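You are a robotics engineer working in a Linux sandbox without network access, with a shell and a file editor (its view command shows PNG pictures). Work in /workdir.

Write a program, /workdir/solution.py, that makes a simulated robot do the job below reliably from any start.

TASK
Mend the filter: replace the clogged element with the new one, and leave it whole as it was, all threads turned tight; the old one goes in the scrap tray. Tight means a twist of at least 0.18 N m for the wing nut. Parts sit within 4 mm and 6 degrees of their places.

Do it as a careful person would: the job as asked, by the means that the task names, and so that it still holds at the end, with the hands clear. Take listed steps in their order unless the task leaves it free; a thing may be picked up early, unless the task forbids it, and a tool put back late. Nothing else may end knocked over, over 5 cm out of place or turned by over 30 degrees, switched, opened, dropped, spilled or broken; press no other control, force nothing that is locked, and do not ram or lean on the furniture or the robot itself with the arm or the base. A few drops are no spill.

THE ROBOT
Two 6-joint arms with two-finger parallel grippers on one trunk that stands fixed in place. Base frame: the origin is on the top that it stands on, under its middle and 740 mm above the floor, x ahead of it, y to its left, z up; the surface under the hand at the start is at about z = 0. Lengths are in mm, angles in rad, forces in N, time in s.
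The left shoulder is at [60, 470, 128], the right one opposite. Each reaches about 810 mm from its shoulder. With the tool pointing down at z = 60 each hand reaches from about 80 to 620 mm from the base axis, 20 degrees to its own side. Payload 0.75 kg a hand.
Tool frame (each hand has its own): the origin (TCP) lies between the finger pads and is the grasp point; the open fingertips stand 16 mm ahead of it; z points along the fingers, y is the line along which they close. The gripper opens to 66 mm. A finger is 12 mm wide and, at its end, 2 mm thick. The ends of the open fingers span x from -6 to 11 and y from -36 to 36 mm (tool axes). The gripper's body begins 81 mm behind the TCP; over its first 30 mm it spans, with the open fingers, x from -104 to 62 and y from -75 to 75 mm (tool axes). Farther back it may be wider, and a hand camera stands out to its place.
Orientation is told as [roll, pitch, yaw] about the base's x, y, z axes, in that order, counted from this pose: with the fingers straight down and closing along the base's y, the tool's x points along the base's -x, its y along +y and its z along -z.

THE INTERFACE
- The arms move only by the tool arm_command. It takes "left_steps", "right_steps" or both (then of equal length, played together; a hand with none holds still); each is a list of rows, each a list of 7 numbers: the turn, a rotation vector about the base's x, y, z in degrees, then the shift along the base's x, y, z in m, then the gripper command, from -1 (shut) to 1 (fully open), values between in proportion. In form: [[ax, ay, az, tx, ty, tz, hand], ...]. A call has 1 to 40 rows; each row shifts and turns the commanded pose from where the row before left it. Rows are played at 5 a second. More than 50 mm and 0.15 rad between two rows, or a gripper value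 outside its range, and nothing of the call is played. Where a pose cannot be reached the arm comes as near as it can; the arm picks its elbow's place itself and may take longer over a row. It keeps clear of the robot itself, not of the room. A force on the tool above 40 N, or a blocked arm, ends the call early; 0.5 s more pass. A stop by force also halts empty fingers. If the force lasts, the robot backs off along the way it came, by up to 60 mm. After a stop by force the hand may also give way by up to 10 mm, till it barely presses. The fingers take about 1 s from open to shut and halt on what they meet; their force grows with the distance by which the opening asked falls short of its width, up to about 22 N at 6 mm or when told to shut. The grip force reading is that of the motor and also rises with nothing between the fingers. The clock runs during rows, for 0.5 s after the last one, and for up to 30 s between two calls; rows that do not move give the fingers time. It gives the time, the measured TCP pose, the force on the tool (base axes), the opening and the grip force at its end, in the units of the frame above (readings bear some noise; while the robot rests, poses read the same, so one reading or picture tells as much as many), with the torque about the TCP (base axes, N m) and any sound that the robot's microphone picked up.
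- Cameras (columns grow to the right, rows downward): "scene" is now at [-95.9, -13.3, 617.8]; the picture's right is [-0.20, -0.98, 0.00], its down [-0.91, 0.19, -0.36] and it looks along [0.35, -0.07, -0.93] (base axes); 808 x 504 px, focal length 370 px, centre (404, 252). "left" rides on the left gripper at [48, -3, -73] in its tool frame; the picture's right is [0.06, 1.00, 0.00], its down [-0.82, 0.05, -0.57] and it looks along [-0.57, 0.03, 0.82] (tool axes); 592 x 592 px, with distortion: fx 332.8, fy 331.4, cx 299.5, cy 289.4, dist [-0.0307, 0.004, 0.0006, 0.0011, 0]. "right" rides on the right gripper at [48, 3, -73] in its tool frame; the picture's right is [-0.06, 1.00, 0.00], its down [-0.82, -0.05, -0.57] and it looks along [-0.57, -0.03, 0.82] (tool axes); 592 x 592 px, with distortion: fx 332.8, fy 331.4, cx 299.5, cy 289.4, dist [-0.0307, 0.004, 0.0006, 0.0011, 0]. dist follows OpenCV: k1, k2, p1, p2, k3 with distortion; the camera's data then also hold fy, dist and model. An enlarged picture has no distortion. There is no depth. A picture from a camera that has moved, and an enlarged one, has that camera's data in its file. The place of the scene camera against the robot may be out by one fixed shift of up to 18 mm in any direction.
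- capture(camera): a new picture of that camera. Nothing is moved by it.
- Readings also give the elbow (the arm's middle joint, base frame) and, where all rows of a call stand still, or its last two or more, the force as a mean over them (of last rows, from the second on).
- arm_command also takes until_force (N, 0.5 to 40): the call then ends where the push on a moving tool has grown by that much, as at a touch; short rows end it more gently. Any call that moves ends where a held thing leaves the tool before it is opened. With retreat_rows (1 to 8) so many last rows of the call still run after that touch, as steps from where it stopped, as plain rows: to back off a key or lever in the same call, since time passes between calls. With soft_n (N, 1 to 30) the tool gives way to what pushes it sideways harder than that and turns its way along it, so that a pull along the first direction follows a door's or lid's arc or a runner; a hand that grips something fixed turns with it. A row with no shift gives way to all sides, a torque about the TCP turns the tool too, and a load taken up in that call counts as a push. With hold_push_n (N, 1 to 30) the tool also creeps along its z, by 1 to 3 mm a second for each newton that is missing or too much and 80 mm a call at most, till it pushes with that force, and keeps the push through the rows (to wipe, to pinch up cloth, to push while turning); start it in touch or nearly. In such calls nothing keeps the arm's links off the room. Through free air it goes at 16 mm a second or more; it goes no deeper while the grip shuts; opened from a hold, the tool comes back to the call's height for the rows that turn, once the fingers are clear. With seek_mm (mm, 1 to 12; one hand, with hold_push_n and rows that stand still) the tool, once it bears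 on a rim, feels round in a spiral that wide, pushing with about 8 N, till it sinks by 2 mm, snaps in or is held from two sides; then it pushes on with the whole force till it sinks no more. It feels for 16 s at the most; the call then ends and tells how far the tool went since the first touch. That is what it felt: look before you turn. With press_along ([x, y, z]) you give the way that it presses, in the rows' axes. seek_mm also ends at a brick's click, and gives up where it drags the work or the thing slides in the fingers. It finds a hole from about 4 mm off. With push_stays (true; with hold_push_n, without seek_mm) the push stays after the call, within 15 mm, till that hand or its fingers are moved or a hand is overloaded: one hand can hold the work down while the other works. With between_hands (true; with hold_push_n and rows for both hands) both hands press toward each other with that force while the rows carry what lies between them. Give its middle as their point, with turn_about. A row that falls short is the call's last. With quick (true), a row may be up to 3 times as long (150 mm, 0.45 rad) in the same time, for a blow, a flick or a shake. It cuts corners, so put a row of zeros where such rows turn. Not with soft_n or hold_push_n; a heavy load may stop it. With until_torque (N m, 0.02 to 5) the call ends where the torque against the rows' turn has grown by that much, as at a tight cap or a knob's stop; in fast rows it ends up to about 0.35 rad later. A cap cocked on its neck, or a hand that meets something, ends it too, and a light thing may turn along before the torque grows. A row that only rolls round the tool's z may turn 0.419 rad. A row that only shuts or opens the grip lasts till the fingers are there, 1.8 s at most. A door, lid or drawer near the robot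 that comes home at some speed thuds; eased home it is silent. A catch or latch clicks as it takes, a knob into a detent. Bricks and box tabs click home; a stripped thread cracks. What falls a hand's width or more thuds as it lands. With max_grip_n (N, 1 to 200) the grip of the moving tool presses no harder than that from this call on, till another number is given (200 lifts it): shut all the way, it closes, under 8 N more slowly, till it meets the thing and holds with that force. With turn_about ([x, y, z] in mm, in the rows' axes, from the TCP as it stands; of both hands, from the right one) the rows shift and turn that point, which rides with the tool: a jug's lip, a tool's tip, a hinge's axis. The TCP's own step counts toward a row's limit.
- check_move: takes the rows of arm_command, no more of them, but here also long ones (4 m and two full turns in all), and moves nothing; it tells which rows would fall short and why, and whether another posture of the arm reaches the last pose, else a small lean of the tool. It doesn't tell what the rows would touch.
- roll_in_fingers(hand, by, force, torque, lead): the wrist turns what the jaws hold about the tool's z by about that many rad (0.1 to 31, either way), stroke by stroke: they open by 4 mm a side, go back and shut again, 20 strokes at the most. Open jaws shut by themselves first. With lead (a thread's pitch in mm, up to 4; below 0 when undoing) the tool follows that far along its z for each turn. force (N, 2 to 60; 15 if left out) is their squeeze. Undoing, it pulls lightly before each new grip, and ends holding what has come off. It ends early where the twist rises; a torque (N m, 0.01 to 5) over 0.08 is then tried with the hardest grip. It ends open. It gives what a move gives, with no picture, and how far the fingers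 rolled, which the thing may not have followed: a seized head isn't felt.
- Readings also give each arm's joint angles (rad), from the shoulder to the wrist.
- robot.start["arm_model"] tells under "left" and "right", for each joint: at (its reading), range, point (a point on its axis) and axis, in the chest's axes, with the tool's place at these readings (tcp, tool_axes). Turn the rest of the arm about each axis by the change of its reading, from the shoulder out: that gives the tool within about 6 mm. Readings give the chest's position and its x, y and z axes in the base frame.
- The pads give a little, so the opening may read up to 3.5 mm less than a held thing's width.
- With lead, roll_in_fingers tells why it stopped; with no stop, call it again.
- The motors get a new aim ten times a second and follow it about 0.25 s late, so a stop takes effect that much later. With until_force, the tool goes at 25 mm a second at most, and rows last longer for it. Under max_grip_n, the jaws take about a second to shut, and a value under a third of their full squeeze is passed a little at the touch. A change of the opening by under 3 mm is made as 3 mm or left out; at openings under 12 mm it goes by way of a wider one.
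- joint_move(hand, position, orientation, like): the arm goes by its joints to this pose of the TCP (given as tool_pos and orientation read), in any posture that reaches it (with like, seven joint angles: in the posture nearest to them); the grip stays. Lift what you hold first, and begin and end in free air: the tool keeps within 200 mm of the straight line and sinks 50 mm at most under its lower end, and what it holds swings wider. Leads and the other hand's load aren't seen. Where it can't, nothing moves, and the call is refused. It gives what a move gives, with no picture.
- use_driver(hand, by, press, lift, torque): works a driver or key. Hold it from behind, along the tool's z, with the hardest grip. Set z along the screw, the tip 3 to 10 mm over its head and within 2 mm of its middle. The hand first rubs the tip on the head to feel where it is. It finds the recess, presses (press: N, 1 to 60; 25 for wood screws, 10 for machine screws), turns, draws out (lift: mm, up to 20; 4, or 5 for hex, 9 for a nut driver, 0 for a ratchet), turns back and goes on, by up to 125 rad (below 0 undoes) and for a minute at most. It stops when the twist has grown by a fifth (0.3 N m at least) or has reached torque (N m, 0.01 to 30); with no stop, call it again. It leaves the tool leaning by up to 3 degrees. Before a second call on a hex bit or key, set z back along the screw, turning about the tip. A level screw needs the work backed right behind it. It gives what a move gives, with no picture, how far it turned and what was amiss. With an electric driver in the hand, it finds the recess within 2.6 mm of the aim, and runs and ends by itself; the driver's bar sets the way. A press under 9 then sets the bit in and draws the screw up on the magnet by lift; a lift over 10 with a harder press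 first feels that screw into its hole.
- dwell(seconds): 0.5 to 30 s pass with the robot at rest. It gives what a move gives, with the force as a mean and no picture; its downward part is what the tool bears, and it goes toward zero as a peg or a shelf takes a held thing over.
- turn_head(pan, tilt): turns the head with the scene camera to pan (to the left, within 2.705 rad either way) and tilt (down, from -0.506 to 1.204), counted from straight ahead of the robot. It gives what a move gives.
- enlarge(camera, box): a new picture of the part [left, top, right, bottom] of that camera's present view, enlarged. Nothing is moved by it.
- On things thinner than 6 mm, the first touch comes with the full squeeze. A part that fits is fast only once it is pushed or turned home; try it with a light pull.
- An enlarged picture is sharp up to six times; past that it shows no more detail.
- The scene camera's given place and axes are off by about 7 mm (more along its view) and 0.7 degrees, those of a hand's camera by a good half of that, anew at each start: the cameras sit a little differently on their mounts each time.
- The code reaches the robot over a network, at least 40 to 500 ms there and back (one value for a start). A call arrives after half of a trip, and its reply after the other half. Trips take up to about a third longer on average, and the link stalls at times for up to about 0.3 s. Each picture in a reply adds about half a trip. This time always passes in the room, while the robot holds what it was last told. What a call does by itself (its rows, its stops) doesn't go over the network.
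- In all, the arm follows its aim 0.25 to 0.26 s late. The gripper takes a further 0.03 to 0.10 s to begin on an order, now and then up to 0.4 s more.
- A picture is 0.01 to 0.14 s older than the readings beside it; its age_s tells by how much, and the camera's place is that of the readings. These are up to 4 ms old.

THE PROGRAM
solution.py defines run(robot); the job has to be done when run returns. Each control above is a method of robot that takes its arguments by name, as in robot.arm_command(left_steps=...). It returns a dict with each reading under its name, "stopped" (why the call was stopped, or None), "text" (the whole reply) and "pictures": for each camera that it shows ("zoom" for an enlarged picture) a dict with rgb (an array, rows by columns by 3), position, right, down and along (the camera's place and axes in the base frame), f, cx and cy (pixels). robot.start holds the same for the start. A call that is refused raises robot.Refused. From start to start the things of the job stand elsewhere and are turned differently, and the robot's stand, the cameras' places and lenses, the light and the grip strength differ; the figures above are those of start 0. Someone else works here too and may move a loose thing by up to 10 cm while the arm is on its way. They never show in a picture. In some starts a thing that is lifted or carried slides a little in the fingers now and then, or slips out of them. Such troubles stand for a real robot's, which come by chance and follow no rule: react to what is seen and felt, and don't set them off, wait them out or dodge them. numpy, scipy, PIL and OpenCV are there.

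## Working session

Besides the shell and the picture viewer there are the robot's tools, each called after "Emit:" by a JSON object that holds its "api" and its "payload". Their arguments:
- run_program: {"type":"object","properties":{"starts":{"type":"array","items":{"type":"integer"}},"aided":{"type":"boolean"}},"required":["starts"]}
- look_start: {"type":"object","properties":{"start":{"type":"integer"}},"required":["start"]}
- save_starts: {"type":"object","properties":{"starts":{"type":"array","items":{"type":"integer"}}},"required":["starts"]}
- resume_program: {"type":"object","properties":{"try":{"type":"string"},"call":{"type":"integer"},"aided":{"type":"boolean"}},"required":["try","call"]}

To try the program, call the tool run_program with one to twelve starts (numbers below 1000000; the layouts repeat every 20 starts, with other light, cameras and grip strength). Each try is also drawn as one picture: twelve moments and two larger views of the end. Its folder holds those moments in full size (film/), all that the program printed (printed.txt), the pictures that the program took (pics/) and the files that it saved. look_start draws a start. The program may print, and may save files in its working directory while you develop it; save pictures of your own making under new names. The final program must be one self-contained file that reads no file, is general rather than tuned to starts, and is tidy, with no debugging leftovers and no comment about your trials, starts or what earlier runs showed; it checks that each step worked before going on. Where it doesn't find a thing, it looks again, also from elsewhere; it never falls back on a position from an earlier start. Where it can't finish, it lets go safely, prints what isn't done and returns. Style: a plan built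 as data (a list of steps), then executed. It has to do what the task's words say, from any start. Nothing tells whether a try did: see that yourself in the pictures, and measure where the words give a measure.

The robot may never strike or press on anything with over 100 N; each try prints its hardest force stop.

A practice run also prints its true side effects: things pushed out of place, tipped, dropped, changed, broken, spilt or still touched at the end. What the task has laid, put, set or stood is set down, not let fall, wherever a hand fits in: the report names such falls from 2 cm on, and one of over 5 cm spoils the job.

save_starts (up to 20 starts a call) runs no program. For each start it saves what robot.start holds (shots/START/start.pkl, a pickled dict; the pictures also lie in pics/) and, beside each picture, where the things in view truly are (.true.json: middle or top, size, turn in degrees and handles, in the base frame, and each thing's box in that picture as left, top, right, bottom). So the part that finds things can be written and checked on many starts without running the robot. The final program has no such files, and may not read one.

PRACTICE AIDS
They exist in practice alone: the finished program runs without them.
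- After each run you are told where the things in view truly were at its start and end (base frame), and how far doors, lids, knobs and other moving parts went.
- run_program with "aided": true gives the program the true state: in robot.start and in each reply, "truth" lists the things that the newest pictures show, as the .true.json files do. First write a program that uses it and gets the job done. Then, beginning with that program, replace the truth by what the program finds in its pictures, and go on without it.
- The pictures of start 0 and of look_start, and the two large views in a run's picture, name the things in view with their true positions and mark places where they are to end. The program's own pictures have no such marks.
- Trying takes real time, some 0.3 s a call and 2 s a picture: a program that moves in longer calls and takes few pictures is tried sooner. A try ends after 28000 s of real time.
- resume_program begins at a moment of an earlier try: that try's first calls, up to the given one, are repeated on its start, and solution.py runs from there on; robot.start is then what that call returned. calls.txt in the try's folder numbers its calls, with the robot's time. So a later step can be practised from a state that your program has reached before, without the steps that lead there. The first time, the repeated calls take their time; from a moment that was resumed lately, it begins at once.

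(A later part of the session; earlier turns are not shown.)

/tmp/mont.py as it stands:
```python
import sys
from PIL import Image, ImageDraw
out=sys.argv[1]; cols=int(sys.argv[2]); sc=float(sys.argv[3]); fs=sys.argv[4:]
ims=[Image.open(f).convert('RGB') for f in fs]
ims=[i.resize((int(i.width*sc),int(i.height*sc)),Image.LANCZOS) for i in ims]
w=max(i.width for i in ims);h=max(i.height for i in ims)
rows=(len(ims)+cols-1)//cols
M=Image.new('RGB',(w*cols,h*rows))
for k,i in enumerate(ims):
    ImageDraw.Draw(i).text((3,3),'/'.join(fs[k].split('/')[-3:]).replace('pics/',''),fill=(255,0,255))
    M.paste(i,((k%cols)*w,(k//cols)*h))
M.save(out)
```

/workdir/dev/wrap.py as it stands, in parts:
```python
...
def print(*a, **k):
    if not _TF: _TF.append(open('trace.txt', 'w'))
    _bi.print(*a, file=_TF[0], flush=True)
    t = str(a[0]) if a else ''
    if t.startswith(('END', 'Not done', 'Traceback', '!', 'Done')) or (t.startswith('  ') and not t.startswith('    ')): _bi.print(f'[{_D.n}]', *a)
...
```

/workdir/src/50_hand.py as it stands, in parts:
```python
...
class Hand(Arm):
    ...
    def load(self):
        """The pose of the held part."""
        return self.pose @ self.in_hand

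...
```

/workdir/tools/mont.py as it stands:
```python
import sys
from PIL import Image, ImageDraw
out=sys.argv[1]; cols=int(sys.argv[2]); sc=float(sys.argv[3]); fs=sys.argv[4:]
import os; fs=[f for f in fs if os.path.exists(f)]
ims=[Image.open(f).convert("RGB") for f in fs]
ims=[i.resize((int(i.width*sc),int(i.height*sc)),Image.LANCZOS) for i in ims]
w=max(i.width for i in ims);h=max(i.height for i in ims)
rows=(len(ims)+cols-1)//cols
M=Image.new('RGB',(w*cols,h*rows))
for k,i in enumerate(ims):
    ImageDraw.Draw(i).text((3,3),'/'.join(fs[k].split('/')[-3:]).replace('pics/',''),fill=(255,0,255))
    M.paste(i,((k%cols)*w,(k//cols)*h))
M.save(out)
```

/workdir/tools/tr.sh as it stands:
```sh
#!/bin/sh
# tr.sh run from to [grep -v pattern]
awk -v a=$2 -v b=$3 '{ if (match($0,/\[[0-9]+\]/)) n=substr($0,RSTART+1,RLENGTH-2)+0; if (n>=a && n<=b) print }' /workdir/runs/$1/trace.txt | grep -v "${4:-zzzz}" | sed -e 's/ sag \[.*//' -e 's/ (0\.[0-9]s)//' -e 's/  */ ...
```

```bash
cd /workdir && W=250 sh tools/tr.sh 026_start56 140 176; echo ...; W=250 sh tools/tr.sh 026_start56 385 545 "see_load"
```

```text
 [140] 202s settle miss [-0.7 -0.5 0.1] r at [335.6 -24.4 170.4] yaw -95 J6 2.60 o 65.8 F [-5.2 -7.9 -3.2] M [0.05, -0.04, -0.05] off [-13. 24.3 -2.1]
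 [141] 203s opening r at [336. -24.1 170.8] yaw -95 J6 2.59 o 16.6 F [-5.2 -8.3 0.1] M [0.07, -0.08, -0.02] off [-13. 24.3 -2.1]
 [143] 207s roll 3.1 False r at [336.1 -24.6 171.5] yaw 85 J6 -0.55 o 16.6 F [0.6 0.1 0.3] M [-0.01, -0.1, -0.06] off [-13. 24.3 -2.1]
 [144] 208s opening r at [335.7 -25.4 172.3] yaw 85 J6 -0.55 o 66.0 F [-3.9 -3.8 -2. ] M [0.06, -0.05, 0.01] off [-13. 24.3 -2.1]
 [145] 211s roll -3.1 False r at [336.5 -23.5 171.9] yaw -95 J6 2.60 o 66.0 F [3.3 4.1 0.9] M [0.0, 0.07, 0.06] off [-13. 24.3 -2.1]
 [146] 211s pin share 0.86 moved [-0.2 -0. -0. ] at [336. -24. -0.] tilt [0.1 0. ] yaw 0 
 [146] 211s sight wing nut share 0.59 moved [-0.4 0.2 -0. ] at [335.8 -23.6 151.7] tilt [ 0.2 -0.6] yaw -4 TRUE[146] [350.0, -50.0] z[152.0, 175.0] yaw85.0 tilt0
 [147] 212s settle miss [-0. 0. 0.5] r at [336.3 -23.9 170.7] yaw -94 J6 2.59 o 66.0 F [2.1 4. 1.4] M [-0.02, -0.06, -0.06] off [-12.9 24.3 -2.1]
 [148] 214s opening r at [336. -24.4 168.4] yaw -94 J6 2.59 o 16.6 F [ 1.2 1. -0.7] M [0.03, -0.08, -0.01] off [-12.9 24.3 -2.1]
 [151] STOP row 3 (right hand): the held thing left the tool; the commanded pose is now the measured one | [] [349.0, -49.4, 185.8] [-4.0, -5.1, -2.1] [0.06, 0.03, 0.07]
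 [151] 218s ease_to False miss [ 0. -0.6 4.3] r at [336.1 -25.1 183.7] yaw -94 J6 2.59 o 0.0 F [-4. -5.1 -2.1] M [0.06, 0.03, 0.07] off [-12.9 24.3 -2.1]
 [153] 222s roll 3.1 False r at [337.8 -24.8 193.4] yaw 85 J6 -0.55 o 0.0 F [-5. -8.1 -3.6] M [0.08, -0.02, -0.05] off [-12.9 24.3 -2.1]
 [154] 223s opening r at [338.3 -25.1 192.7] yaw 86 J6 -0.56 o 66.0 F [-1.8 -3.4 -1.1] M [-0.06, -0.02, -0.06] off [-12.9 24.3 -2.1]
 [156] 227s roll -3.1 False r at [337.4 -25.7 198.4] yaw -94 J6 2.59 o 66.0 F [-5.6 -9.6 -3.8] M [0.07, -0.05, 0.05] off [-12.9 24.3 -2.1]
 [157] 227s pin share 0.87 moved [0.2 0.2 0.3] at [336.6 -23.7 0.3] tilt [-0. -0.1] yaw 0 
 [157] 227s sight wing nut share 0.70 moved [-0.1 0.4 0.9] at [336.3 -23.4 152.6] tilt [-0.3 -0.6] yaw -4 TRUE[157] [350.0, -50.0] z[152.0, 175.0] yaw85.0 tilt0
 [158] 229s settle miss [0.7 0.1 1.2] r at [337. -23.9 172.3] yaw -94 J6 2.59 o 66.0 F [6.8 9.5 2.6] M [-0.09, -0.02, 0.01] off [-13.1 24.2 -2.4]
 [159] 231s opening r at [336.1 -25.1 172.5] yaw -95 J6 2.59 o 16.6 F [ 1.8 2.2 -0.6] M [0.03, -0.06, 0.08] off [-13.1 24.2 -2.4]
 [161] 234s roll 3.1 False r at [335.8 -24.2 173.8] yaw 86 J6 -0.55 o 16.6 F [1.7 2. 0.9] M [-0.11, 0.03, -0.06] off [-13.1 24.2 -2.4]
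 [162] 236s opening r at [336.4 -24.7 173.7] yaw 86 J6 -0.55 o 65.7 F [ 1. 0.1 -0.5] M [0.09, 0.01, -0.1] off [-13.1 24.2 -2.4]
 [163] 238s roll -3.1 False r at [335.7 -25.9 173.3] yaw -95 J6 2.59 o 65.7 F [-2.4 -5.1 -1.8] M [0.05, 0.0, 0.06] off [-13.1 24.2 -2.4]
 [164] 238s pin share 0.85 moved [-0.2 -0.6 -0.4] at [336.1 -24.7 -0.4] tilt [0. 0.1] yaw 0 
 [164] 238s sight wing nut share 0.64 moved [-0.4 0.3 -0.7] at [335.6 -23.5 151.9] tilt [ 1.4 -0.4] yaw 175 TRUE[164] [350.0, -50.0] z[152.0, 175.0] yaw-95.0 tilt0
 [167] 242s settle miss [-0.2 0.6 1.5] r at [336.1 -23.3 171.9] yaw -95 J6 2.59 o 65.7 F [5.1 6.8 3. ] M [-0.07, 0.04, -0.07] off [-12.9 24.6 -2. ]
 [168] 244s opening r at [335.9 -23.3 172. ] yaw -95 J6 2.59 o 16.6 F [4.4 6.7 1.3] M [-0.01, 0.07, 0.0] off [-12.9 24.6 -2. ]
 [171] 247s ease_to True miss [-0.4 -0.3 0.3] r at [335.7 -23.4 183.2] yaw -94 J6 2.59 o 16.6 F [ 0.4 0.3 -3.5] M [0.01, -0.06, 0.04] off [-12.9 24.6 -2. ]
 [173] 248s see_load wing nut share 0.66 moved [-0.3 -0.1 1.7] at [-1.2 -0.1 21.7] tilt [ 0.2 -0.1] yaw 90 TRUE[173] [349.0, -50.0] z[169.0, 193.0] yaw-95.0 tilt0
 [173] 248s see_load wing nut share 0.77 moved [ 0.9 -0.2 -1.2] at [ 1.9 -0.4 18.7] tilt [-8.9 1.3] yaw 91 TRUE[173] [349.0, -50.0] z[169.0, 193.0] yaw-95.0 tilt0
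 landing {'onward': True} (array([ 320., -200., 0.]), 0, 60)
 [174] STOP row 21 (right hand): the held thing left the tool; the commanded pose is now the measured one | ['heard: thud'] [336.5, -191.7, 184.1] [2.0, 2.5, 1.9] [-0.08, -0.01, 0.02]
 the wing nut has slipped out of the fingers
 [175] 255s opening r at [ 322.7 -167.1 182. ] yaw 31 J6 0.21 o 12.0 F [-1.5 -0.8 -1.8] M [0.02, -0.12, -0.04] off [-12.9 24.6 -2. ]
...
 [385] 543s pin share 0.84 moved [-0. -2. 1.8] at [336.3 -23.7 1.9] tilt [-0. -1.9] yaw 0 
 [389] 548s settle miss [-0.6 -0.1 -2.3] r at [335.8 -23.7 182.4] yaw 60 J6 -0.12 o 32.4 F [7.3 9.8 1. ] M [-0.03, 0.09, 0.03] load [335.6 -24. 111.7] [ 0. -0.] off [-13.4 31.2 -4.3]
 [390] 548s pin share 0.93 moved [ 0.2 1.8 -1.9] at [336.5 -24.5 -1.9] tilt [-0. 1.9] yaw 0 
 [394] 552s settle miss [ 1.5 0.2 -0.3] r at [337.9 -23.4 184.4] yaw 60 J6 -0.12 o 32.4 F [-0.4 -1.6 -2.8] M [-0.06, 0.01, -0.07] load [338. -23.7 113.7] [-0.2 -0.1] off [-13.5 25.7 -2.5]
 [401] 562s ease_to True miss [-0.1 0.2 3.1] r at [336.3 -23.4 145.8] yaw 60 J6 -0.12 o 32.4 F [4.5 7.1 8.4] M [-0.18, 0.16, 0.09] load [336.6 -23.4 75.1] [-0.3 -0.3] off [-13.5 25.7 -2.5]
 [402] 564s opening r at [336.9 -22.6 146.1] yaw 60 J6 -0.12 o 66.0 F [2.7 2.3 1.1] M [-0.04, 0.05, 0.01] load [337.3 -22.4 75.4] [-0.4 -0.4] off [-13.5 25.7 -2.5]
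 [404] 566s pin share 0.93 moved [-0.2 -0.1 -0.4] at [336.2 -23.7 -0.4] tilt [-0.1 -0.3] yaw 0 
 [404] 566s sight cover share 0.76 moved [0.4 0.2 0.5] at [336.7 -24.1 76.5] tilt [-0.1 0.5] yaw 0 TRUE[404] [350.0, -50.0] z[76.0, 144.0] yaw-90.0 tilt0
put the wing nut on
=== STEP 9 at call 404, t=565.6
 route wing nut [270. -93.5 0. ] tilt 0 yaw -5 [336.3 -24. 144. ] None
 route wing nut [270. -93.5 0. ] tilt 0 yaw -5 None None
! way_out wing nut [270. -93.5 12. ] ('right', array([267.4, -54.7, 19.2]), 42, 165) [-19.4 -72.4 0. ]
 [405] 574s cross miss [-1. 2.5 4. ] r at [266.4 -52.2 82.5] yaw 165 J6 -1.16 o 66.0 F [-0.2 0.5 2.2] M [-0.06, 0.05, 0.01] off [-13.1 26.3 -2.1]
 [406] 574s sight wing nut share 0.91 moved [-3.9 1. 2.3] at [265.9 -92.8 2.3] tilt [0.9 1.3] yaw -5 TRUE[406] [282.0, -120.0] z[0.0, 24.0] yaw85.0 tilt0
 [407] 576s settle miss [1. 0.2 0.3] r at [264.2 -53.3 49.8] yaw 166 J6 -1.10 o 66.0 F [0.6 1.7 1.5] M [-0.08, 0.05, 0.02] off [-13.1 26.3 -4.4]
 [408] 576s sight wing nut share 0.90 moved [-0.4 0.7 -0.8] at [265.7 -92. -0.8] tilt [0.6 1.7] yaw -5 TRUE[408] [282.0, -120.0] z[0.0, 24.0] yaw85.0 tilt0
 [409] 578s opening r at [264.2 -54.9 49.1] yaw 165 J6 -1.10 o 0.0 F [-0.3 -2.8 1.2] M [0.01, 0.01, 0.15] off [-13.1 26.3 -3.6]
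 [413] 583s ease_to True miss [ 0.9 -0.4 -0.5] r at [263.7 -53. 18.7] yaw 165 J6 -1.03 o 0.0 F [-0.6 1.8 1.6] M [-0.08, 0.08, -0.05] off [-13.1 26.3 -3.6]
 [413] 583s settle miss [ 0.9 -0.4 -0.5] r at [263.7 -53. 18.7] yaw 165 J6 -1.03 o 0.0 F [-0.6 1.8 1.6] M [-0.08, 0.08, -0.05] off [-13.1 26.3 -3.6]
 [415] 588s opening r at [ 246.1 -123.2 22.1] yaw 165 J6 -0.89 o 0.0 F [ 1. 6. -1.2] M [-0.05, 0.02, -0.03] off [-13.1 26.3 -3.6]
 [417] 592s opening r at [ 220.7 -114.8 54.6] yaw 165 J6 -0.93 o 65.5 F [ 1.1 1.7 -2.5] M [-0.05, 0.02, -0.08] off [-13.1 26.3 -3.6]
 [418] 598s cross miss [-7. -3.1 4.7] r at [ 189.9 -409.3 351.1] yaw 45 J6 -0.58 o 65.5 F [-0.3 0.9 -3.3] M [-0.04, -0.09, -0.1] off [-13.1 26.3 -3.6]
 [420] 598s search_stud wing nut share 0.69 moved [-0.9 -0.7 -0.3] at [336.6 -24. -0.3] tilt [-0.9 -0.6] yaw 0 TRUE[420] [281.0, -177.0] z[0.0, 24.0] yaw112.0 tilt0
 [420] 598s search_stud wing nut share 0.00 moved [-2.8 -3.6 -2.6] at [333.5 -27.6 141.4] tilt [-0. -0.] yaw 120 TRUE[420] [281.0, -177.0] z[0.0, 24.0] yaw112.0 tilt0
 [422] 598s search_table wing nut share 0.99 moved [-0. 0.9 -1.9] at [ 270.1 -150.7 -1.9] tilt [-0.3 -0.1] yaw 23 TRUE[422] [281.0, -177.0] z[0.0, 24.0] yaw112.0 tilt0
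 [422] 598s search_table wing nut share 0.23 moved [2.1 1.8 1.2] at [ 260.2 -149.7 10.2] tilt 90 yaw -1 TRUE[422] [281.0, -177.0] z[0.0, 24.0] yaw112.0 tilt0
 [422] 598s search_table wing nut share 0.28 moved [6.6 1.7 3.3] at [ 266.2 -149.1 17.1] tilt 119 yaw -7 TRUE[422] [281.0, -177.0] z[0.0, 24.0] yaw112.0 tilt0
 route wing nut [ 270. -150.7 0. ] tilt 0 yaw 23 [336.3 -24. 144. ] ('right', 0, 113)
 [423] 607s cross miss [-1.1 0.6 0.1] r at [ 269. -150.1 78.6] yaw 113 J6 -1.09 o 65.5 F [0.3 1.3 2.3] M [-0.02, 0.05, -0.09] off [-13.1 26.3 -3.6]
 [424] 607s sight wing nut share 0.91 moved [-2.5 -0.2 -0.5] at [ 267.5 -150.9 -0.5] tilt [-0.1 -0.3] yaw 22 TRUE[424] [281.0, -177.0] z[0.0, 24.0] yaw112.0 tilt0
 [425] 609s settle miss [ 0.1 -0.9 -0.6] r at [ 267.6 -151.9 48.9] yaw 112 J6 -1.07 o 65.5 F [0.9 0.4 1.7] M [0.01, 0.07, 0.05] off [-13.1 26.3 -3.1]
 [426] 609s sight wing nut share 0.79 moved [ 0.1 0.1 -0.4] at [ 267.5 -150.8 -0.4] tilt [ 0.1 -0.3] yaw 22 TRUE[426] [281.0, -177.0] z[0.0, 24.0] yaw112.0 tilt0
 [430] 614s ease_to True miss [-0.1 -0.5 -0.3] r at [ 267.5 -151.4 18.2] yaw 112 J6 -1.07 o 65.5 F [0.5 0.9 2.5] M [-0.08, 0.02, -0.03] off [-13.1 26.3 -2.7]
 [430] 614s settle miss [-0.1 -0.5 -0.3] r at [ 267.5 -151.4 18.2] yaw 112 J6 -1.07 o 65.5 F [0.5 0.9 2.5] M [-0.08, 0.02, -0.03] off [-13.1 26.3 -2.7]
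 [431] 614s sight wing nut share 0.77 moved [-0.2 1. -1.7] at [ 267.4 -150. -1.7] tilt [-0.2 0.5] yaw 22 TRUE[431] [281.0, -177.0] z[0.0, 24.0] yaw112.0 tilt0
 [434] 618s settle miss [0.1 0.9 0.3] r at [ 267.4 -148.9 18.8] yaw 112 J6 -1.07 o 65.5 F [-0.2 -0.5 1.3] M [0.04, -0.07, 0.09] off [-13.1 26.3 -1. ]
 [435] 620s opening r at [ 267.7 -149.2 18.4] yaw 112 J6 -1.07 o 16.6 F [-0.6 -0.4 2.8] M [0.03, -0.1, -0.03] off [-13.1 26.3 -1. ]
 [438] 626s cross miss [-2.9 -1.1 -7.2] r at [333.4 -25. 189.3] yaw 60 J6 -0.11 o 16.6 F [-4.6 -8.9 -4.1] M [0.07, 0.02, 0.07] load [332.3 -26.9 170.9] [0.8 1.1] off [-13.1 26.3 -1. ]
 [439] 626s pin share 0.95 moved [0. 0.2 1.1] at [336. -23.9 1.1] tilt [0.2 0.2] yaw 0 
 [442] 630s settle miss [ 0.1 0. -1.4] r at [337.1 -22.4 181.1] yaw 60 J6 -0.10 o 16.6 F [-0.3 0. -3.3] M [0.03, -0.04, 0.07] load [336.3 -24. 162.6] [0.1 0.2] off [-13.7 25.7 -2.1]
 [443] 630s pin share 0.92 moved [-0. 0.1 -0.1] at [336.3 -23.9 -0.1] tilt [ 0. -0.] yaw 0 
 [446] 634s ease_to True miss [-1.3 -0.4 2.3] r at [335.6 -22.8 168.9] yaw 60 J6 -0.11 o 16.6 F [-4. -4.1 1.6] M [-0.04, -0.09, 0.01] load [335. -24.3 150.3] [-0. 0.1] off [-13.7 25.7 -2. ]
 [447] 636s opening r at [335.6 -22.9 168.9] yaw 60 J6 -0.11 o 66.0 F [ 0.8 -0.2 -0.8] M [-0.03, 0.02, 0.0] load [335. -24.4 150.3] [-0. 0.1] off [-13.7 25.7 -2. ]
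 [449] 638s pin share 0.93 moved [-0.2 -0.1 0.4] at [336.2 -24. 0.4] tilt [-0.1 -0.1] yaw 0 
 [449] 638s sight wing nut share 0.76 moved [-0.5 0.4 0.8] at [336.1 -23.8 152.8] tilt [-1. 0.8] yaw 150 TRUE[449] [350.0, -50.0] z[152.0, 175.0] yaw60.0 tilt0
tighten the wing nut
=== STEP 10 at call 449, t=637.8
 route wing nut [336.3 -24. 152.8] tilt 0 yaw 150 None ('right', 0, 60)
 [450] 642s cross miss [ 0.6 -0.7 -1. ] r at [336.9 -24.6 212. ] yaw 60 J6 -0.11 o 66.0 F [-5.5 -7.7 -4.5] M [0.0, -0.08, -0.04] off [-13.3 26.1 -2.4]
 [451] 642s pin share 0.95 moved [ 0.4 -0.4 0.1] at [336.5 -24.5 0.1] tilt [0.1 0.1] yaw 0 
 [451] 642s sight wing nut share 0.79 moved [-0.7 0.4 -0.2] at [335.8 -23.7 152.6] tilt [-0.7 0.4] yaw 150 TRUE[451] [350.0, -50.0] z[152.0, 175.0] yaw60.0 tilt0
 [452] 644s settle miss [-1.1 -0.8 0.7] r at [335.2 -24.8 202.8] yaw 60 J6 -0.11 o 66.0 F [ 6.2 10.8 2.6] M [-0.09, 0.0, -0.08] off [-13.9 26.1 -2.5]
 [453] 644s pin share 0.95 moved [-0.1 0.3 -0.2] at [336.4 -23.6 -0.2] tilt [-0.1 -0.1] yaw 0 
 [453] 644s sight wing nut share 0.74 moved [-0.6 0.3 0.1] at [335.9 -23.7 152.7] tilt [-0.9 0.5] yaw 150 TRUE[453] [350.0, -50.0] z[152.0, 175.0] yaw60.0 tilt0
 [457] 649s ease_to True miss [ 0.3 -0.2 0. ] r at [336.6 -24.2 171.3] yaw 60 J6 -0.12 o 66.0 F [1.5 0.4 2.3] M [-0.05, 0.09, 0.01] off [-13.5 26.1 -2.3]
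 [457] 649s settle miss [ 0.3 -0.2 0. ] r at [336.6 -24.2 171.3] yaw 60 J6 -0.12 o 66.0 F [1.5 0.4 2.3] M [-0.05, 0.09, 0.01] off [-13.5 26.1 -2.3]
 [458] 649s pin share 0.88 moved [ 0.3 0.5 -0.2] at [336.6 -23.4 -0.2] tilt [-0. -0.1] yaw 0 
 [458] 649s sight wing nut share 0.68 moved [-0.5 0.7 -1.4] at [336. -23.2 151.3] tilt [-1.1 0. ] yaw 150 TRUE[458] [350.0, -50.0] z[152.0, 175.0] yaw60.0 tilt0
 [460] 652s settle miss [ 0.3 0.3 -1.2] r at [336.6 -23.6 168.6] yaw 60 J6 -0.12 o 66.0 F [7.3 8.7 2. ] M [-0.02, 0.09, 0.11] off [-13.7 25.8 -2.1]
 [461] 652s pin share 0.87 moved [-0.4 -0.1 -0.1] at [335.8 -24.1 -0.1] tilt [0.1 0.1] yaw 0 
 [461] 652s sight wing nut share 0.65 moved [-0.5 0.7 -0.1] at [336. -23.2 151.3] tilt [-1.2 -0.1] yaw 150 TRUE[461] [350.0, -50.0] z[152.0, 175.0] yaw60.0 tilt0
 [461] 652s settle miss [ 0.6 0.3 -1.1] r at [336.9 -23.6 168.7] yaw 60 J6 -0.12 o 66.0 F [7.3 8.7 2. ] M [-0.02, 0.09, 0.11] off [-13.4 25.8 -2. ]
 [462] 654s opening r at [335.6 -23.8 169.1] yaw 61 J6 -0.12 o 16.6 F [3. 5.5 0.5] M [-0.04, 0.06, 0.04] off [-13.4 25.8 -2. ]
 [464] 660s roll -3.1 False r at [336. -22.2 173. ] yaw -117 J6 2.99 o 16.6 F [3.3 3.8 1.1] M [0.0, 0.03, 0.04] off [-13.4 25.8 -2. ]
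 [465] 662s opening r at [336.6 -21.9 173. ] yaw -117 J6 2.99 o 66.0 F [3.1 3.9 1.6] M [-0.1, -0.02, 0.03] off [-13.4 25.8 -2. ]
 [466] 664s roll 3.1 False r at [334.1 -22.6 170.4] yaw 64 J6 -0.16 o 66.0 F [3.5 6.7 2.3] M [-0.07, 0.03, -0.06] off [-13.4 25.8 -2. ]
 [467] 664s pin share 0.87 moved [ 0.2 0. -0.1] at [336.6 -23.9 -0.1] tilt [-0.1 -0. ] yaw 0 
 [467] 664s sight wing nut share 0.58 moved [-0.5 0.5 0.4] at [335.9 -23.3 151.7] tilt [-0.5 -0.6] yaw 152 TRUE[467] [350.0, -50.0] z[152.0, 175.0] yaw-118.0 tilt0
 [469] 667s settle miss [-0.9 0.4 0.7] r at [335.4 -23.5 170.9] yaw 62 J6 -0.14 o 66.0 F [-4.3 -7.3 -2.5] M [0.09, 0.04, 0.05] off [-13.5 25.8 -1.9]
 [470] 669s opening r at [335.6 -23.7 171. ] yaw 62 J6 -0.14 o 16.6 F [-4.4 -7.4 0. ] M [0.07, 0.02, 0.09] off [-13.5 25.8 -1.9]
 [472] 675s roll -3.1 False r at [336.1 -22.1 170.6] yaw -117 J6 2.99 o 16.6 F [-3.5 -6.4 -5.9] M [0.24, -0.14, 0.1] off [-13.5 25.8 -1.9]
 [473] 677s opening r at [335.4 -23.4 171.5] yaw -117 J6 2.99 o 66.0 F [-2.9 -3.9 -3.3] M [0.06, -0.02, -0.01] off [-13.5 25.8 -1.9]
 [474] 680s roll 3.1 False r at [335.4 -21.5 171.3] yaw 64 J6 -0.16 o 66.0 F [3.8 7.1 1.2] M [-0.01, 0.05, -0.09] off [-13.5 25.8 -1.9]
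 [475] 680s pin share 0.85 moved [-0.1 0. -0.2] at [336. -23.9 -0.2] tilt [ 0.1 -0. ] yaw 0 
 [475] 680s sight wing nut share 0.59 moved [-0.6 0.4 -0.4] at [335.8 -23.5 151.3] tilt [-0.4 0. ] yaw 153 TRUE[475] [350.0, -50.0] z[151.0, 174.0] yaw63.0 tilt0
 [476] 681s settle miss [-0.4 0.1 0.1] r at [335.9 -23.8 169.9] yaw 64 J6 -0.17 o 66.0 F [5.3 9.5 1.9] M [-0.09, -0.02, -0.05] off [-13.5 25.8 -1.8]
 [477] 683s opening r at [335.1 -24.8 170.2] yaw 64 J6 -0.17 o 16.6 F [ 1.4 4.6 -0.3] M [-0.03, 0.05, -0.03] off [-13.5 25.8 -1.8]
 [479] 690s roll -3.1 False r at [336.9 -21. 169.5] yaw -115 J6 2.96 o 16.6 F [0.8 1.2 0.5] M [0.06, -0.12, 0.1] off [-13.5 25.8 -1.8]
 [480] 691s opening r at [334.5 -23.6 170.6] yaw -116 J6 2.96 o 65.9 F [-1.2 -2.3 -1.2] M [-0.01, 0.05, 0.04] off [-13.5 25.8 -1.8]
 [481] 694s roll 3.1 False r at [334. -22.8 168.3] yaw 65 J6 -0.19 o 65.9 F [0. 3. 0.] M [0.05, -0.08, -0.04] off [-13.5 25.8 -1.8]
 [482] 694s pin share 0.89 moved [0.3 0.3 0.2] at [336.7 -23.6 0.2] tilt [-0.1 -0.1] yaw 0 
 [482] 694s sight wing nut share 0.62 moved [-0.7 0.2 -0.5] at [335.8 -23.7 150.8] tilt [-0.9 -0.1] yaw 154 TRUE[482] [350.0, -50.0] z[150.0, 174.0] yaw-116.0 tilt0
 [483] 695s settle miss [-0.4 -1. 0. ] r at [335.9 -24.9 169.3] yaw 64 J6 -0.19 o 65.9 F [-1. 0. -1.6] M [0.03, 0.03, 0.03] off [-13.7 25.6 -2. ]
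 [484] 697s opening r at [335.5 -23.9 169.2] yaw 64 J6 -0.18 o 16.6 F [2.1 5. 0.2] M [-0.05, 0.05, 0.05] off [-13.7 25.6 -2. ]
 [486] 704s roll -3.1 False r at [336. -22.3 168.8] yaw -115 J6 2.95 o 16.6 F [-1.6 -1.6 0.2] M [0.26, -0.01, 0.12] off [-13.7 25.6 -2. ]
 [487] 705s opening r at [335.4 -24.5 169. ] yaw -115 J6 2.95 o 65.7 F [-1.9 -3.2 -1.9] M [0.06, -0.01, 0.01] off [-13.7 25.6 -2. ]
 [488] 708s roll 3.1 False r at [334.3 -23.2 168.8] yaw 65 J6 -0.20 o 65.7 F [-2.5 -2.7 -1.7] M [0.08, 0.01, -0.03] off [-13.7 25.6 -2. ]
 [489] 708s pin share 0.87 moved [-0.4 -0.2 -0. ] at [335.9 -24.3 -0. ] tilt [0. 0.1] yaw 0 
 [489] 708s sight wing nut share 0.63 moved [-0.7 0. -0.3] at [335.8 -24.1 150.5] tilt [-1.3 1. ] yaw 155 TRUE[489] [350.0, -50.0] z[150.0, 173.0] yaw65.0 tilt0
 [490] 709s settle miss [ 0.6 0.2 -0.9] r at [336.9 -23.8 168.1] yaw 66 J6 -0.21 o 65.7 F [5. 6.7 1. ] M [0.04, 0.0, -0.05] off [-13.4 25.6 -2. ]
 [491] 711s opening r at [335.4 -24.1 168.5] yaw 66 J6 -0.21 o 16.6 F [4.2 8.2 1. ] M [-0.08, 0.13, -0.08] off [-13.4 25.6 -2. ]
 [493] 717s roll -3.1 False r at [336.2 -22.3 167.8] yaw -113 J6 2.92 o 16.6 F [-1.4 -3. -1. ] M [0.06, -0.16, 0.11] off [-13.4 25.6 -2. ]
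 [494] 719s opening r at [336. -22.6 167.9] yaw -114 J6 2.93 o 65.4 F [2.2 2.1 0. ] M [0.06, -0.07, 0.09] off [-13.4 25.6 -2. ]
 [495] 721s roll 3.1 False r at [334.9 -22.7 167.2] yaw 67 J6 -0.22 o 65.4 F [ 0.6 2.7 -0.3] M [0.01, -0.03, -0.06] off [-13.4 25.6 -2. ]
 [496] 721s pin share 0.87 moved [ 0.3 0.5 -0.2] at [336.6 -23.3 -0.2] tilt [ 0. -0.1] yaw 0 
 [496] 721s sight wing nut share 0.63 moved [-0.7 0.2 -0.9] at [335.7 -23.7 149.6] tilt [-0.7 -0.1] yaw 156 TRUE[496] [350.0, -50.0] z[149.0, 173.0] yaw-114.0 tilt0
 [497] 723s settle miss [ 0.1 -0.2 1.3] r at [336.4 -24.2 169.4] yaw 66 J6 -0.21 o 65.4 F [4.5 7.9 1. ] M [-0.09, -0.01, 0.11] off [-13.9 25.3 -1.8]
 [498] 724s opening r at [334.9 -25.1 170.8] yaw 66 J6 -0.21 o 16.6 F [3.7 6.3 2.2] M [-0.13, 0.18, 0.07] off [-13.9 25.3 -1.8]
 [500] 732s roll -3.1 False r at [336.1 -22.2 170.2] yaw -114 J6 2.93 o 16.6 F [ 4.4 7. -0.9] M [-0.04, 0.0, 0.1] off [-13.9 25.3 -1.8]
 [501] 734s opening r at [336. -22.3 170.2] yaw -114 J6 2.93 o 66.0 F [ 0.2 -1.4 0. ] M [-0.04, 0.04, 0.04] off [-13.9 25.3 -1.8]
 [502] 736s roll 3.1 False r at [334.5 -24.3 170.3] yaw 67 J6 -0.22 o 66.0 F [3.1 6. 1.8] M [-0.05, 0.07, -0.07] off [-13.9 25.3 -1.8]
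 [503] 736s pin share 0.85 moved [-0.2 -0.6 0.7] at [336.1 -24.7 0.7] tilt [0. 0.1] yaw 0 
 [503] 736s sight wing nut share 0.64 moved [-0.7 0.2 -0.5] at [335.6 -23.8 149.1] tilt [-0.3 0. ] yaw 156 TRUE[503] [350.0, -50.0] z[148.0, 172.0] yaw66.0 tilt0
 [504] 738s settle miss [ 0.3 -0.7 0.4] r at [336.6 -24.6 168. ] yaw 66 J6 -0.21 o 66.0 F [-2.8 -4.2 -0.1] M [-0.04, 0.03, 0.06] off [-13.7 25.9 -2.5]
 [505] 740s opening r at [335.3 -24.1 167.8] yaw 66 J6 -0.21 o 16.6 F [-4.4 -4.8 0.5] M [0.05, -0.08, 0.04] off [-13.7 25.9 -2.5]
 [507] 746s roll -3.1 False r at [336.1 -21.7 167.2] yaw -113 J6 2.92 o 16.6 F [-2.1 -2.9 -6.2] M [0.13, -0.19, 0.1] off [-13.7 25.9 -2.5]
 [508] 748s opening r at [335.7 -22.1 167.2] yaw -113 J6 2.92 o 66.0 F [-2. -4. -1.1] M [0.0, -0.08, -0.01] off [-13.7 25.9 -2.5]
 [509] 751s roll 3.1 False r at [335. -23.9 168.8] yaw 67 J6 -0.23 o 66.0 F [ 0.7 -0.5 -0.2] M [-0.04, 0.03, -0.06] off [-13.7 25.9 -2.5]
 [510] 751s pin share 0.85 moved [-0.2 -0.4 -0.5] at [336. -24.5 -0.5] tilt [0.1 0.1] yaw 1 
 [510] 751s sight wing nut share 0.66 moved [-0.7 0.2 -0.7] at [335.9 -23.8 148.4] tilt [-1.6 0.4] yaw 157 TRUE[510] [350.0, -50.0] z[148.0, 171.0] yaw-113.0 tilt0
 [514] 756s settle miss [0.6 0.5 2.6] r at [336.9 -23.4 169.5] yaw 67 J6 -0.24 o 66.0 F [-2. -0.1 -2.9] M [0.0, -0.05, -0.06] off [-13.6 26.2 -2. ]
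 [515] 757s opening r at [336. -21.8 172.7] yaw 67 J6 -0.24 o 16.5 F [0.1 3.4 1.7] M [0.03, -0.02, -0.06] off [-13.6 26.2 -2. ]
 [517] STOP row 7 (right hand): the force on the tool passed its limit at 40 N (the readings are from after the stop); the commanded pose is now the measured one | ['stops so far: 1, the hardest at 40 N'] [349.8, -49.5, 175.9] [1.3, 2.4, 1.0] [-0.03,
 [517] 761s roll -3.1 True r at [336.2 -23.3 173.9] yaw 24 J6 0.52 o 3.6 F [1.3 2.4 1. ] M [-0.03, 0.12, -0.04] off [-13.6 26.2 -2. ]
 [518] turn_on J6 0.559 M 0.11 o 3.6
 [519] turn_on J6 0.612 M 0.1 o 3.6
 [520] turn_on J6 0.662 M 0.07 o 3.6
 [521] turn_on J6 0.711 M 0.08 o 3.6
 [522] turn_on J6 0.758 M 0.07 o 3.6
 [523] turn_on J6 0.810 M 0.11 o 3.6
 [524] turn_on J6 0.864 M 0.12 o 3.6
 [525] turn_on J6 0.916 M 0.1 o 3.6
 [526] turn_on J6 0.964 M 0.11 o 3.6
 [527] turn_on J6 1.014 M 0.11 o 3.6
 [528] turn_on J6 1.060 M 0.07 o 3.6
 [529] turn_on J6 1.111 M 0.08 o 3.6
 [530] turn_on J6 1.158 M 0.1 o 3.6
 [531] turn_on J6 1.209 M 0.07 o 3.6
 [532] turn_on J6 1.260 M 0.11 o 3.6
 [533] turn_on J6 1.313 M 0.1 o 3.6
 [534] turn_on J6 1.363 M 0.1 o 3.6
 [535] turn_on J6 1.414 M 0.13 o 3.6
 [536] turn_on J6 1.465 M 0.07 o 3.6
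 [537] turn_on J6 1.509 M 0.11 o 3.6
 [538] turn_on J6 1.561 M 0.11 o 3.6
 [539] turn_on J6 1.614 M 0.12 o 3.6
 [540] turn_on J6 1.663 M 0.1 o 3.6
 [541] turn_on J6 1.714 M 0.08 o 3.6
! twist_home False M 0.08 friction 0.10
 [542] 798s opening r at [335.9 -22.5 174.8] yaw -44 J6 1.71 o 66.0 F [0.4 1.6 1.2] M [-0.07, -0.02, 0.02] off [-13.6 26.2 -2. ]
 [544] 801s roll 3.1 False r at [335.6 -22.4 174.5] yaw 136 J6 -1.43 o 66.0 F [2.7 3.3 1. ] M [0.01, -0.05, -0.06] off [-13.6 26.2 -2. ]
 [545] 801s pin share 0.90 moved [0.3 0.5 0.1] at [336.5 -23.6 0.1] tilt [0.1 0.1] yaw 0 
 [545] 801s sight wing nut share 0.77 moved [-0.7 0.7 -1.5] at [335.4 -23.5 146.9] tilt [1.2 0.9] yaw 51 TRUE[545] [350.0, -50.0] z[147.0, 171.0] yaw140.0 tilt0
```

```bash
cd /workdir && python3 tools/mont.py /tmp/m1.png 4 0.6 runs/026_start56/dbg/0016_*pin.jpg runs/026_start56/dbg/0018_*pin.jpg runs/026_start63/dbg/0016_*pin.jpg runs/026_start63/dbg/0019_*pin.jpg runs/026_start72/dbg/0337_*pin.jpg runs/026_start72/dbg/0341_*pin.jpg runs/026_start72/dbg/0346_*pin.jpg runs/026_start72/dbg/0356_*pin.jpg
```

```text
(no output)
```

View /tmp/m1.png

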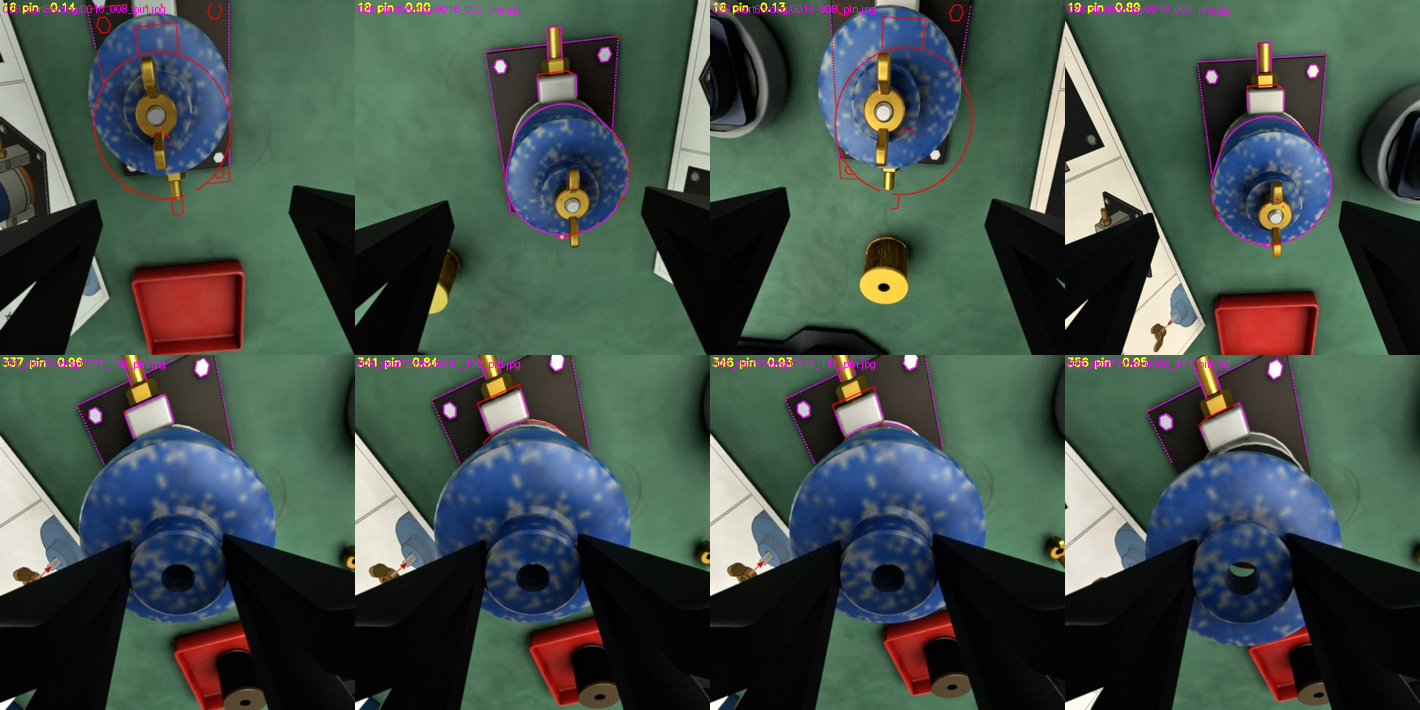

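```bash
cd /workdir && cat dev/env.py; cat tools/tr.sh; cat > /tmp/s1.py <<'E'
import pickle, glob, numpy as np
np.set_printoptions(precision=2, suppress=True, linewidth=200)
rows=[]
for d in sorted(glob.glob('/workdir/runs/02[346]_start*')):
    L=pickle.load(open(d+'/log.pkl','rb'))
    last={}
    for r in L:
        if r['name']=='arm_command':
            side='left' if 'left_steps' in r['args'] else 'right'
            st=np.array(r['args'][side+'_steps'])
            if side in last and np.abs(st[:,:6]).max()<1e-9 and st[0,6]==-1 and last[side][side+'_opening']>r[side+'_opening']+10 and r[side+'_opening']>10:
                a=last[side]; p0=np.array(a[side+'_tool_pos']); p1=np.array(r[side+'_tool_pos'])
                sh=np.array([60,470 if side=='left' else -470,0]); rad=(p0-sh)*[1,1,0]; reach=np.linalg.norm(rad); rad/=reach
                F=np.array(a[side+'_contact_force'])
                rows.append((p1[2]-p0[2], (p1-p0)@rad, F[2], F@rad, reach, r[side+'_opening'], p0[2]))
            last[side]=r
R=np.array(rows); print(len(R))
for name,m in (('nut',(R[:,5]<20)&(R[:,6]>120)),('other',~((R[:,5]<20)&(R[:,6]>120)))):
    S=R[m]; print(name,len(S),'dz pct',np.percentile(S[:,0],[0.5,2,10,50,90,98,99.5]))
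    A=np.c_[np.ones(len(S)),S[:,1:4]]; c=np.linalg.lstsq(A,S[:,0],rcond=None)[0]; print(' coef 1,drad,Fz,Frad',c,'sd',S[:,0].std(),'res',(S[:,0]-A@c).std())
    A=np.c_[np.ones(len(S)),S[:,2:4]]; c=np.linalg.lstsq(A,S[:,0],rcond=None)[0]; print(' coef 1,Fz,Frad',c,'res',(S[:,0]-A@c).std())
E
python3 /tmp/s1.py
```

```text
import glob
for _f in sorted(glob.glob('/workdir/src/*.py')): exec(open(_f).read())
exec(open('/workdir/dev/util.py').read())
#!/bin/sh
# tr.sh run from to [grep -v pattern]
awk -v a=$2 -v b=$3 '{ if (match($0,/\[[0-9]+\]/)) n=substr($0,RSTART+1,RLENGTH-2)+0; if (n>=a && n<=b) print }' /workdir/runs/$1/trace.txt | grep -v "${4:-zzzz}" | sed -e 's/ sag \[.*//' -e 's/ (0\.[0-9]s)//' -e 's/  */ /g' -e "s/the force on the tool changed by as much as was asked; the commanded pose now lies on the row's line, as far along as the tool got/UF/" -e 's/stopped in //' | cut -c1-${W:-210}
1280
nut 1015 dz pct [-3.   -2.3  -1.    0.1   0.7   1.7   2.68]
 coef 1,drad,Fz,Frad [-0.24  0.09 -0.46  0.11] sd 0.8025596896033667 res 0.5811859976193537
 coef 1,Fz,Frad [-0.24 -0.47  0.11] res 0.5831699717897845
other 265 dz pct [-3.4  -2.74 -1.8  -0.5   0.5   2.22  3.1 ]
 coef 1,drad,Fz,Frad [-0.08  0.59 -0.26  0.04] sd 1.0336789310184624 res 0.6873732568192781
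 coef 1,Fz,Frad [-0.05 -0.36  0.02] res 0.7671863013958318
```

```bash
cd /workdir && cat dev/util.py | head -80; cat > /tmp/s2.py <<'E'
import glob,re
import numpy as np
for d in sorted(glob.glob('/workdir/runs/02[346]_start*')):
    T=open(d+'/trace.txt').read().split('\n')
    out=[]
    for a,b in zip(T,T[1:]):
        if ' pin ' in a and 'see_load cover' in b and 'TRUE' in b:
            m=re.search(r'\[(\d+)\].*share ([\d.]+) moved \[(.*?)\].*tilt \[(.*?)\]',a)
            z=re.search(r' z\[([\d.]+)',b).group(1)
            t=np.array(m.group(4).split(),float)
            out.append(f"{m.group(1)}:z{float(z):.0f}:{np.hypot(*t):.1f}")
    print(d[-11:],' '.join(out))
E
python3 /tmp/s2.py
```

```text
import json,pickle,glob,os,sys
from PIL import Image
np.set_printoptions(precision=2,suppress=True,linewidth=200)
def load(f,gains=(1.,1.,1.)):
    p=json.load(open(f[:-4]+'.json')); p['rgb']=np.array(Image.open(f).convert('RGB')); return View(p,gains)
def overlay(v,bodies,owns=None,sc=1,crop=None):
    im=np.clip(v.rgb,0,255).astype(np.uint8); im=cv2.resize(im,None,fx=sc,fy=sc,interpolation=cv2.INTER_CUBIC)
    for o in (owns if owns is not None else range(len(bodies))):
        for s,pl,n in outline_points(v,bodies,o):
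            px=v.project(bodies[o][1](pl)); off,cl=find_borders(v,px,n,s.colour,3)
            for u,ok in zip((px+0.5)*sc-0.5,(cl>0.3)&(abs(off)<1.5)):
                cv2.circle(im,tuple(np.round(u*8).astype(int)),6,(255,0,255) if ok else (255,0,0),-1,cv2.LINE_AA,3)
    if crop is not None:
        c=np.array(crop)*sc; im=im[int(max(c[1],0)):int(c[3]),int(max(c[0],0)):int(c[2])]
    return im
def sheet(ims,cols,out='/tmp/a.png',labels=None):
    h=max(i.shape[0] for i in ims); w=max(i.shape[1] for i in ims); rows=-(-len(ims)//cols)
    M=np.zeros((h*rows,w*cols,3),np.uint8)
    for k,i in enumerate(ims):
        i=np.ascontiguousarray(i)
        if labels: cv2.putText(i,str(labels[k]),(3,14),0,0.45,(255,255,0),1,cv2.LINE_AA)
        M[k//cols*h:k//cols*h+i.shape[0],k%cols*w:k%cols*w+i.shape[1]]=i
    Image.fromarray(M).save(out)
def calibrate(views,poses,build,d,free,rounds=4,reach=4,prior=3.0,posefree=True):
    """views[i] sees build(d,i) (list of solids) at poses[i]; fits dims and poses together"""
    from scipy.optimize import least_squares
    from scipy.sparse import lil_matrix
    d=dict(d); d0=dict(d)
    for it in range(rounds):
        rows=[];rhs=[];W=[];n=len(free)+6*len(views)
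        for i,v in enumerate(views):
            S=build(d,i); Sd=[build({**d,k:d[k]+0.05},i) for k in free]
            for s,pl,nm in outline_points(v,[(S,poses[i])],0):
                si=[j for j,x in enumerate(S) if x is s][0]
                # locate each sample between two vertices
                hull=cv2.convexHull(v.project(poses[i](s.points)).astype(np.float32),returnPoints=False)[:,0]
                A=s.points[hull];Bv=s.points[np.roll(hull,-1)];e=Bv-A
                lam=np.clip(np.einsum('nkc,kc->nk',pl[:,None]-A,e)/(np.sum(e*e,1)+1e-9),0,1)
                k=np.argmin(np.linalg.norm(A+lam[...,None]*e-pl[:,None],axis=2),1); l=lam[np.arange(len(pl)),k][:,None]
                px=v.project(poses[i](pl)); off,cl=find_borders(v,px,nm,s.colour,reach)
                Jm=np.zeros((len(pl),n))
                for j in range(len(free)):
                    P=Sd[j][si].points; q=P[hull[k]]*(1-l)+P[np.roll(hull,-1)[k]]*l
                    Jm[:,j]=np.sum((v.project(poses[i](q))-px)*nm,1)/0.05
                for j in range(6):
                    x=np.zeros(6);x[j]=0.01
                    Jm[:,len(free)+6*i+j]=np.sum((v.project(poses[i].turned(rot(np.radians(x[3:])),poses[i].p).shifted(x[:3])(pl))-px)*nm,1)/0.01
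                rows.append(Jm);rhs.append(off);W.append(ramp(cl,0.2,0.5)*s.weight/(1+(off/(reach/4))**2))
        Jm=np.vstack(rows);r=np.concatenate(rhs);W=np.concatenate(W)
        reg=np.r_[np.full(len(free),1/prior**2),np.tile(1/np.array(posefree if not isinstance(posefree,bool) else [30,30,30,10,10,10],float)**2,len(views))]
        x=np.linalg.solve((Jm.T*W)@Jm+np.diag(reg),(Jm.T*W)@r-np.r_[[(d[k]-d0[k])/prior**2 for k in free],np.zeros(6*len(views))])
        for j,k in enumerate(free): d[k]+=x[j]
        for i in range(len(views)):
            y=x[len(free)+6*i:][:6]; poses[i]=poses[i].turned(rot(np.radians(y[3:])),poses[i].p).shifted(y[:3])
    print('rms',np.sqrt(np.sum(W*r*r)/W.sum()).round(2),{k:round(float(d[k]),2) for k in free})
    return d
def looks(run):
    """(view, record, number) of every logged picture of a run"""
    files={}
    for f in sorted(glob.glob(f'runs/{run}/pics/*.json')):
        if 'true' in f: continue
        j=json.load(open(f)); files.setdefault((os.path.basename(f)[4:-5].split('_')[-1],tuple(np.round(j['position'],1)),round(j['f'],1),round(j.get('age_s',0),3)),[]).append(f[:-5]+'.png')
    out={}
    for rec in pickle.load(open(f'runs/{run}/log.pkl','rb')):
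        for c,p in rec['pictures'].items():
            k=(c,tuple(np.round(p['position'],1)),round(p['f'],1),round(p.get('age_s',0),3))
            if files.get(k):
                f=files[k].pop(0); out[int(os.path.basename(f).split('_')[0])]=(f,rec)
    return out
def seen(f,rec,gains=(1.,1.,1.)):
    v=load(f,gains)
    if 'cam' in rec: v.camera=Pose(*rec['cam'])
    return v
def refits(run, who=None, name=None):
    """(view, record, bodies, starts) of the logged fits of a run"""
    L=[r['n'] for r in pickle.load(open(f'/workdir/runs/{run}/log.pkl','rb')) if r['name'] in ('capture','enlarge')]
    F=sorted([f for f in glob.glob(f'/workdir/runs/{run}/pics/*.png') if not os.path.basename(f).startswith('000')], key=lambda f:int(os.path.basename(f).split('_')[0]))
    pic=dict(zip(L,F))
    for r in pickle.load(open(f'/workdir/runs/{run}/fits.pkl','rb')):
        if (who and r['who'] not in who) or (name and r['name']!=name) or r['n'] not in pic: continue
023_start32 
023_start33 335:z175:0.2 338:z166:0.0 343:z166:0.1 348:z165:0.1 352:z166:0.0 353:z166:0.0 358:z116:0.1 363:z115:0.1 368:z112:0.1 372:z114:0.0
023_start34 323:z171:0.2 328:z166:0.1 333:z163:0.2 338:z163:0.1 343:z168:0.1 347:z166:0.1 349:z117:0.4 354:z114:0.1 357:z116:1.7 361:z116:1.6
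023_start35 300:z179:0.3 305:z165:0.1 310:z165:0.1 314:z165:0.1 315:z165:0.0 319:z115:0.3 324:z115:2.0 328:z115:2.0 332:z115:0.1
023_start36 309:z184:0.1 314:z168:0.0 317:z164:0.0 318:z165:0.0 323:z116:0.1
023_start37 293:z174:0.1 298:z168:0.2 299:z168:0.1 303:z116:0.6 305:z113:0.1
023_start38 322:z175:0.3 326:z164:0.1 327:z164:0.0 332:z116:0.2 334:z114:0.2
023_start39 309:z178:0.3 313:z165:0.1 314:z166:0.0 319:z117:0.3 322:z114:0.0
023_start40 294:z169:0.4 299:z165:0.1 304:z165:0.0 305:z165:0.0 310:z116:0.3
023_start41 309:z182:0.0 313:z165:0.1 314:z165:0.1 319:z116:0.4 324:z116:1.9 329:z116:1.8 334:z116:0.1
023_start42 324:z172:0.5 326:z164:0.1 327:z164:0.0 330:z115:0.4 333:z114:0.0
023_start43 294:z176:0.2 298:z166:0.1 303:z165:0.0 304:z165:0.0 308:z117:0.2 312:z116:0.0
024_start32 295:z181:0.3 300:z163:0.4 305:z167:0.1 310:z165:0.4 311:z166:0.1 316:z116:2.0 321:z115:1.6 326:z115:0.1 331:z115:0.1
024_start44 303:z176:0.3 308:z164:0.4 313:z167:0.2 318:z165:0.0 319:z165:0.0 322:z116:0.3
024_start45 317:z167:0.1 320:z166:0.1 321:z166:0.0 326:z116:0.3 328:z116:0.2 330:z115:0.0
024_start46 300:z176:0.1 305:z166:0.2 306:z166:0.1 309:z115:0.3 314:z115:0.1 318:z115:0.1
024_start47 328:z179:0.4 333:z166:0.2 336:z166:0.1 337:z166:0.0 341:z114:0.5 343:z114:1.8 348:z116:0.5 352:z114:2.3
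024_start48 302:z175:0.5 304:z165:0.3 308:z167:0.1 309:z167:0.0 311:z115:0.2
024_start49 322:z183:0.2 327:z170:0.2 331:z167:0.1 332:z167:0.0 334:z114:0.4 336:z115:0.1 338:z115:0.3
024_start50 310:z178:0.6 315:z166:0.3 316:z166:0.1 319:z117:0.2 323:z115:0.0 325:z115:0.0
024_start51 321:z179:0.1 325:z166:0.0 326:z167:0.0 331:z116:0.2 336:z116:0.2 340:z114:0.2 343:z117:0.1
024_start52 307:z177:0.1 312:z164:0.3 317:z166:0.1 322:z166:0.1 326:z166:0.1 331:z167:0.0 334:z117:0.3 339:z116:0.1 342:z116:0.1
024_start53 316:z176:0.1 318:z164:0.1 319:z164:0.0 324:z115:0.2 328:z114:0.1 333:z115:0.1 335:z114:0.1
024_start54 325:z175:0.2 330:z168:0.1 335:z167:0.0 336:z167:0.0 341:z113:0.2
026_start56 355:z178:0.1 360:z166:0.2 365:z164:0.1 370:z164:0.1 374:z166:0.1 375:z166:0.0 379:z115:0.1 382:z117:0.1 385:z113:1.9 390:z113:1.9
026_start63 338:z180:0.3 343:z165:0.2 344:z165:0.0 347:z114:0.3 352:z115:0.1 357:z115:0.1
026_start65 325:z174:0.7 330:z163:0.2 333:z165:0.1 334:z165:0.0 337:z116:0.4 342:z114:0.0
026_start66 361:z173:0.2 366:z166:0.1 367:z166:0.0 372:z116:0.1 377:z114:0.4 382:z113:0.1
026_start67 318:z178:0.3 323:z165:0.1 324:z165:0.2 329:z112:0.6 333:z115:2.0 336:z116:1.9 340:z115:0.0
026_start68 290:z177:0.3 293:z166:0.2 294:z166:0.0 299:z117:0.1 302:z113:0.0
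026_start69 318:z172:0.4 322:z165:0.1 323:z166:0.0 326:z117:0.1
026_start70 297:z181:0.4 301:z166:0.0 303:z165:0.1 304:z165:0.0 307:z115:0.3
026_start71 308:z175:0.2 313:z166:0.2 318:z161:0.1 323:z166:0.2 324:z166:0.0 327:z114:0.2 330:z114:0.1
026_start72 315:z179:0.1 319:z164:0.1 324:z166:0.1 328:z165:0.1 329:z165:0.0 334:z118:0.5 337:z112:1.1 341:z114:2.0 346:z116:0.6 356:z97:2.5 358:z142:0.7 385:z173:0.2 390:z165:0.2 391:z165:0.1 396:z116:0.1 399:z114:0.2
026_start73 359:z172:0.3 364:z166:0.1 367:z164:0.0 368:z164:0.0 371:z114:0.2
026_start74 331:z178:0.3 334:z165:0.1 335:z165:0.0 340:z116:0.5 345:z114:0.1 350:z115:0.0
```

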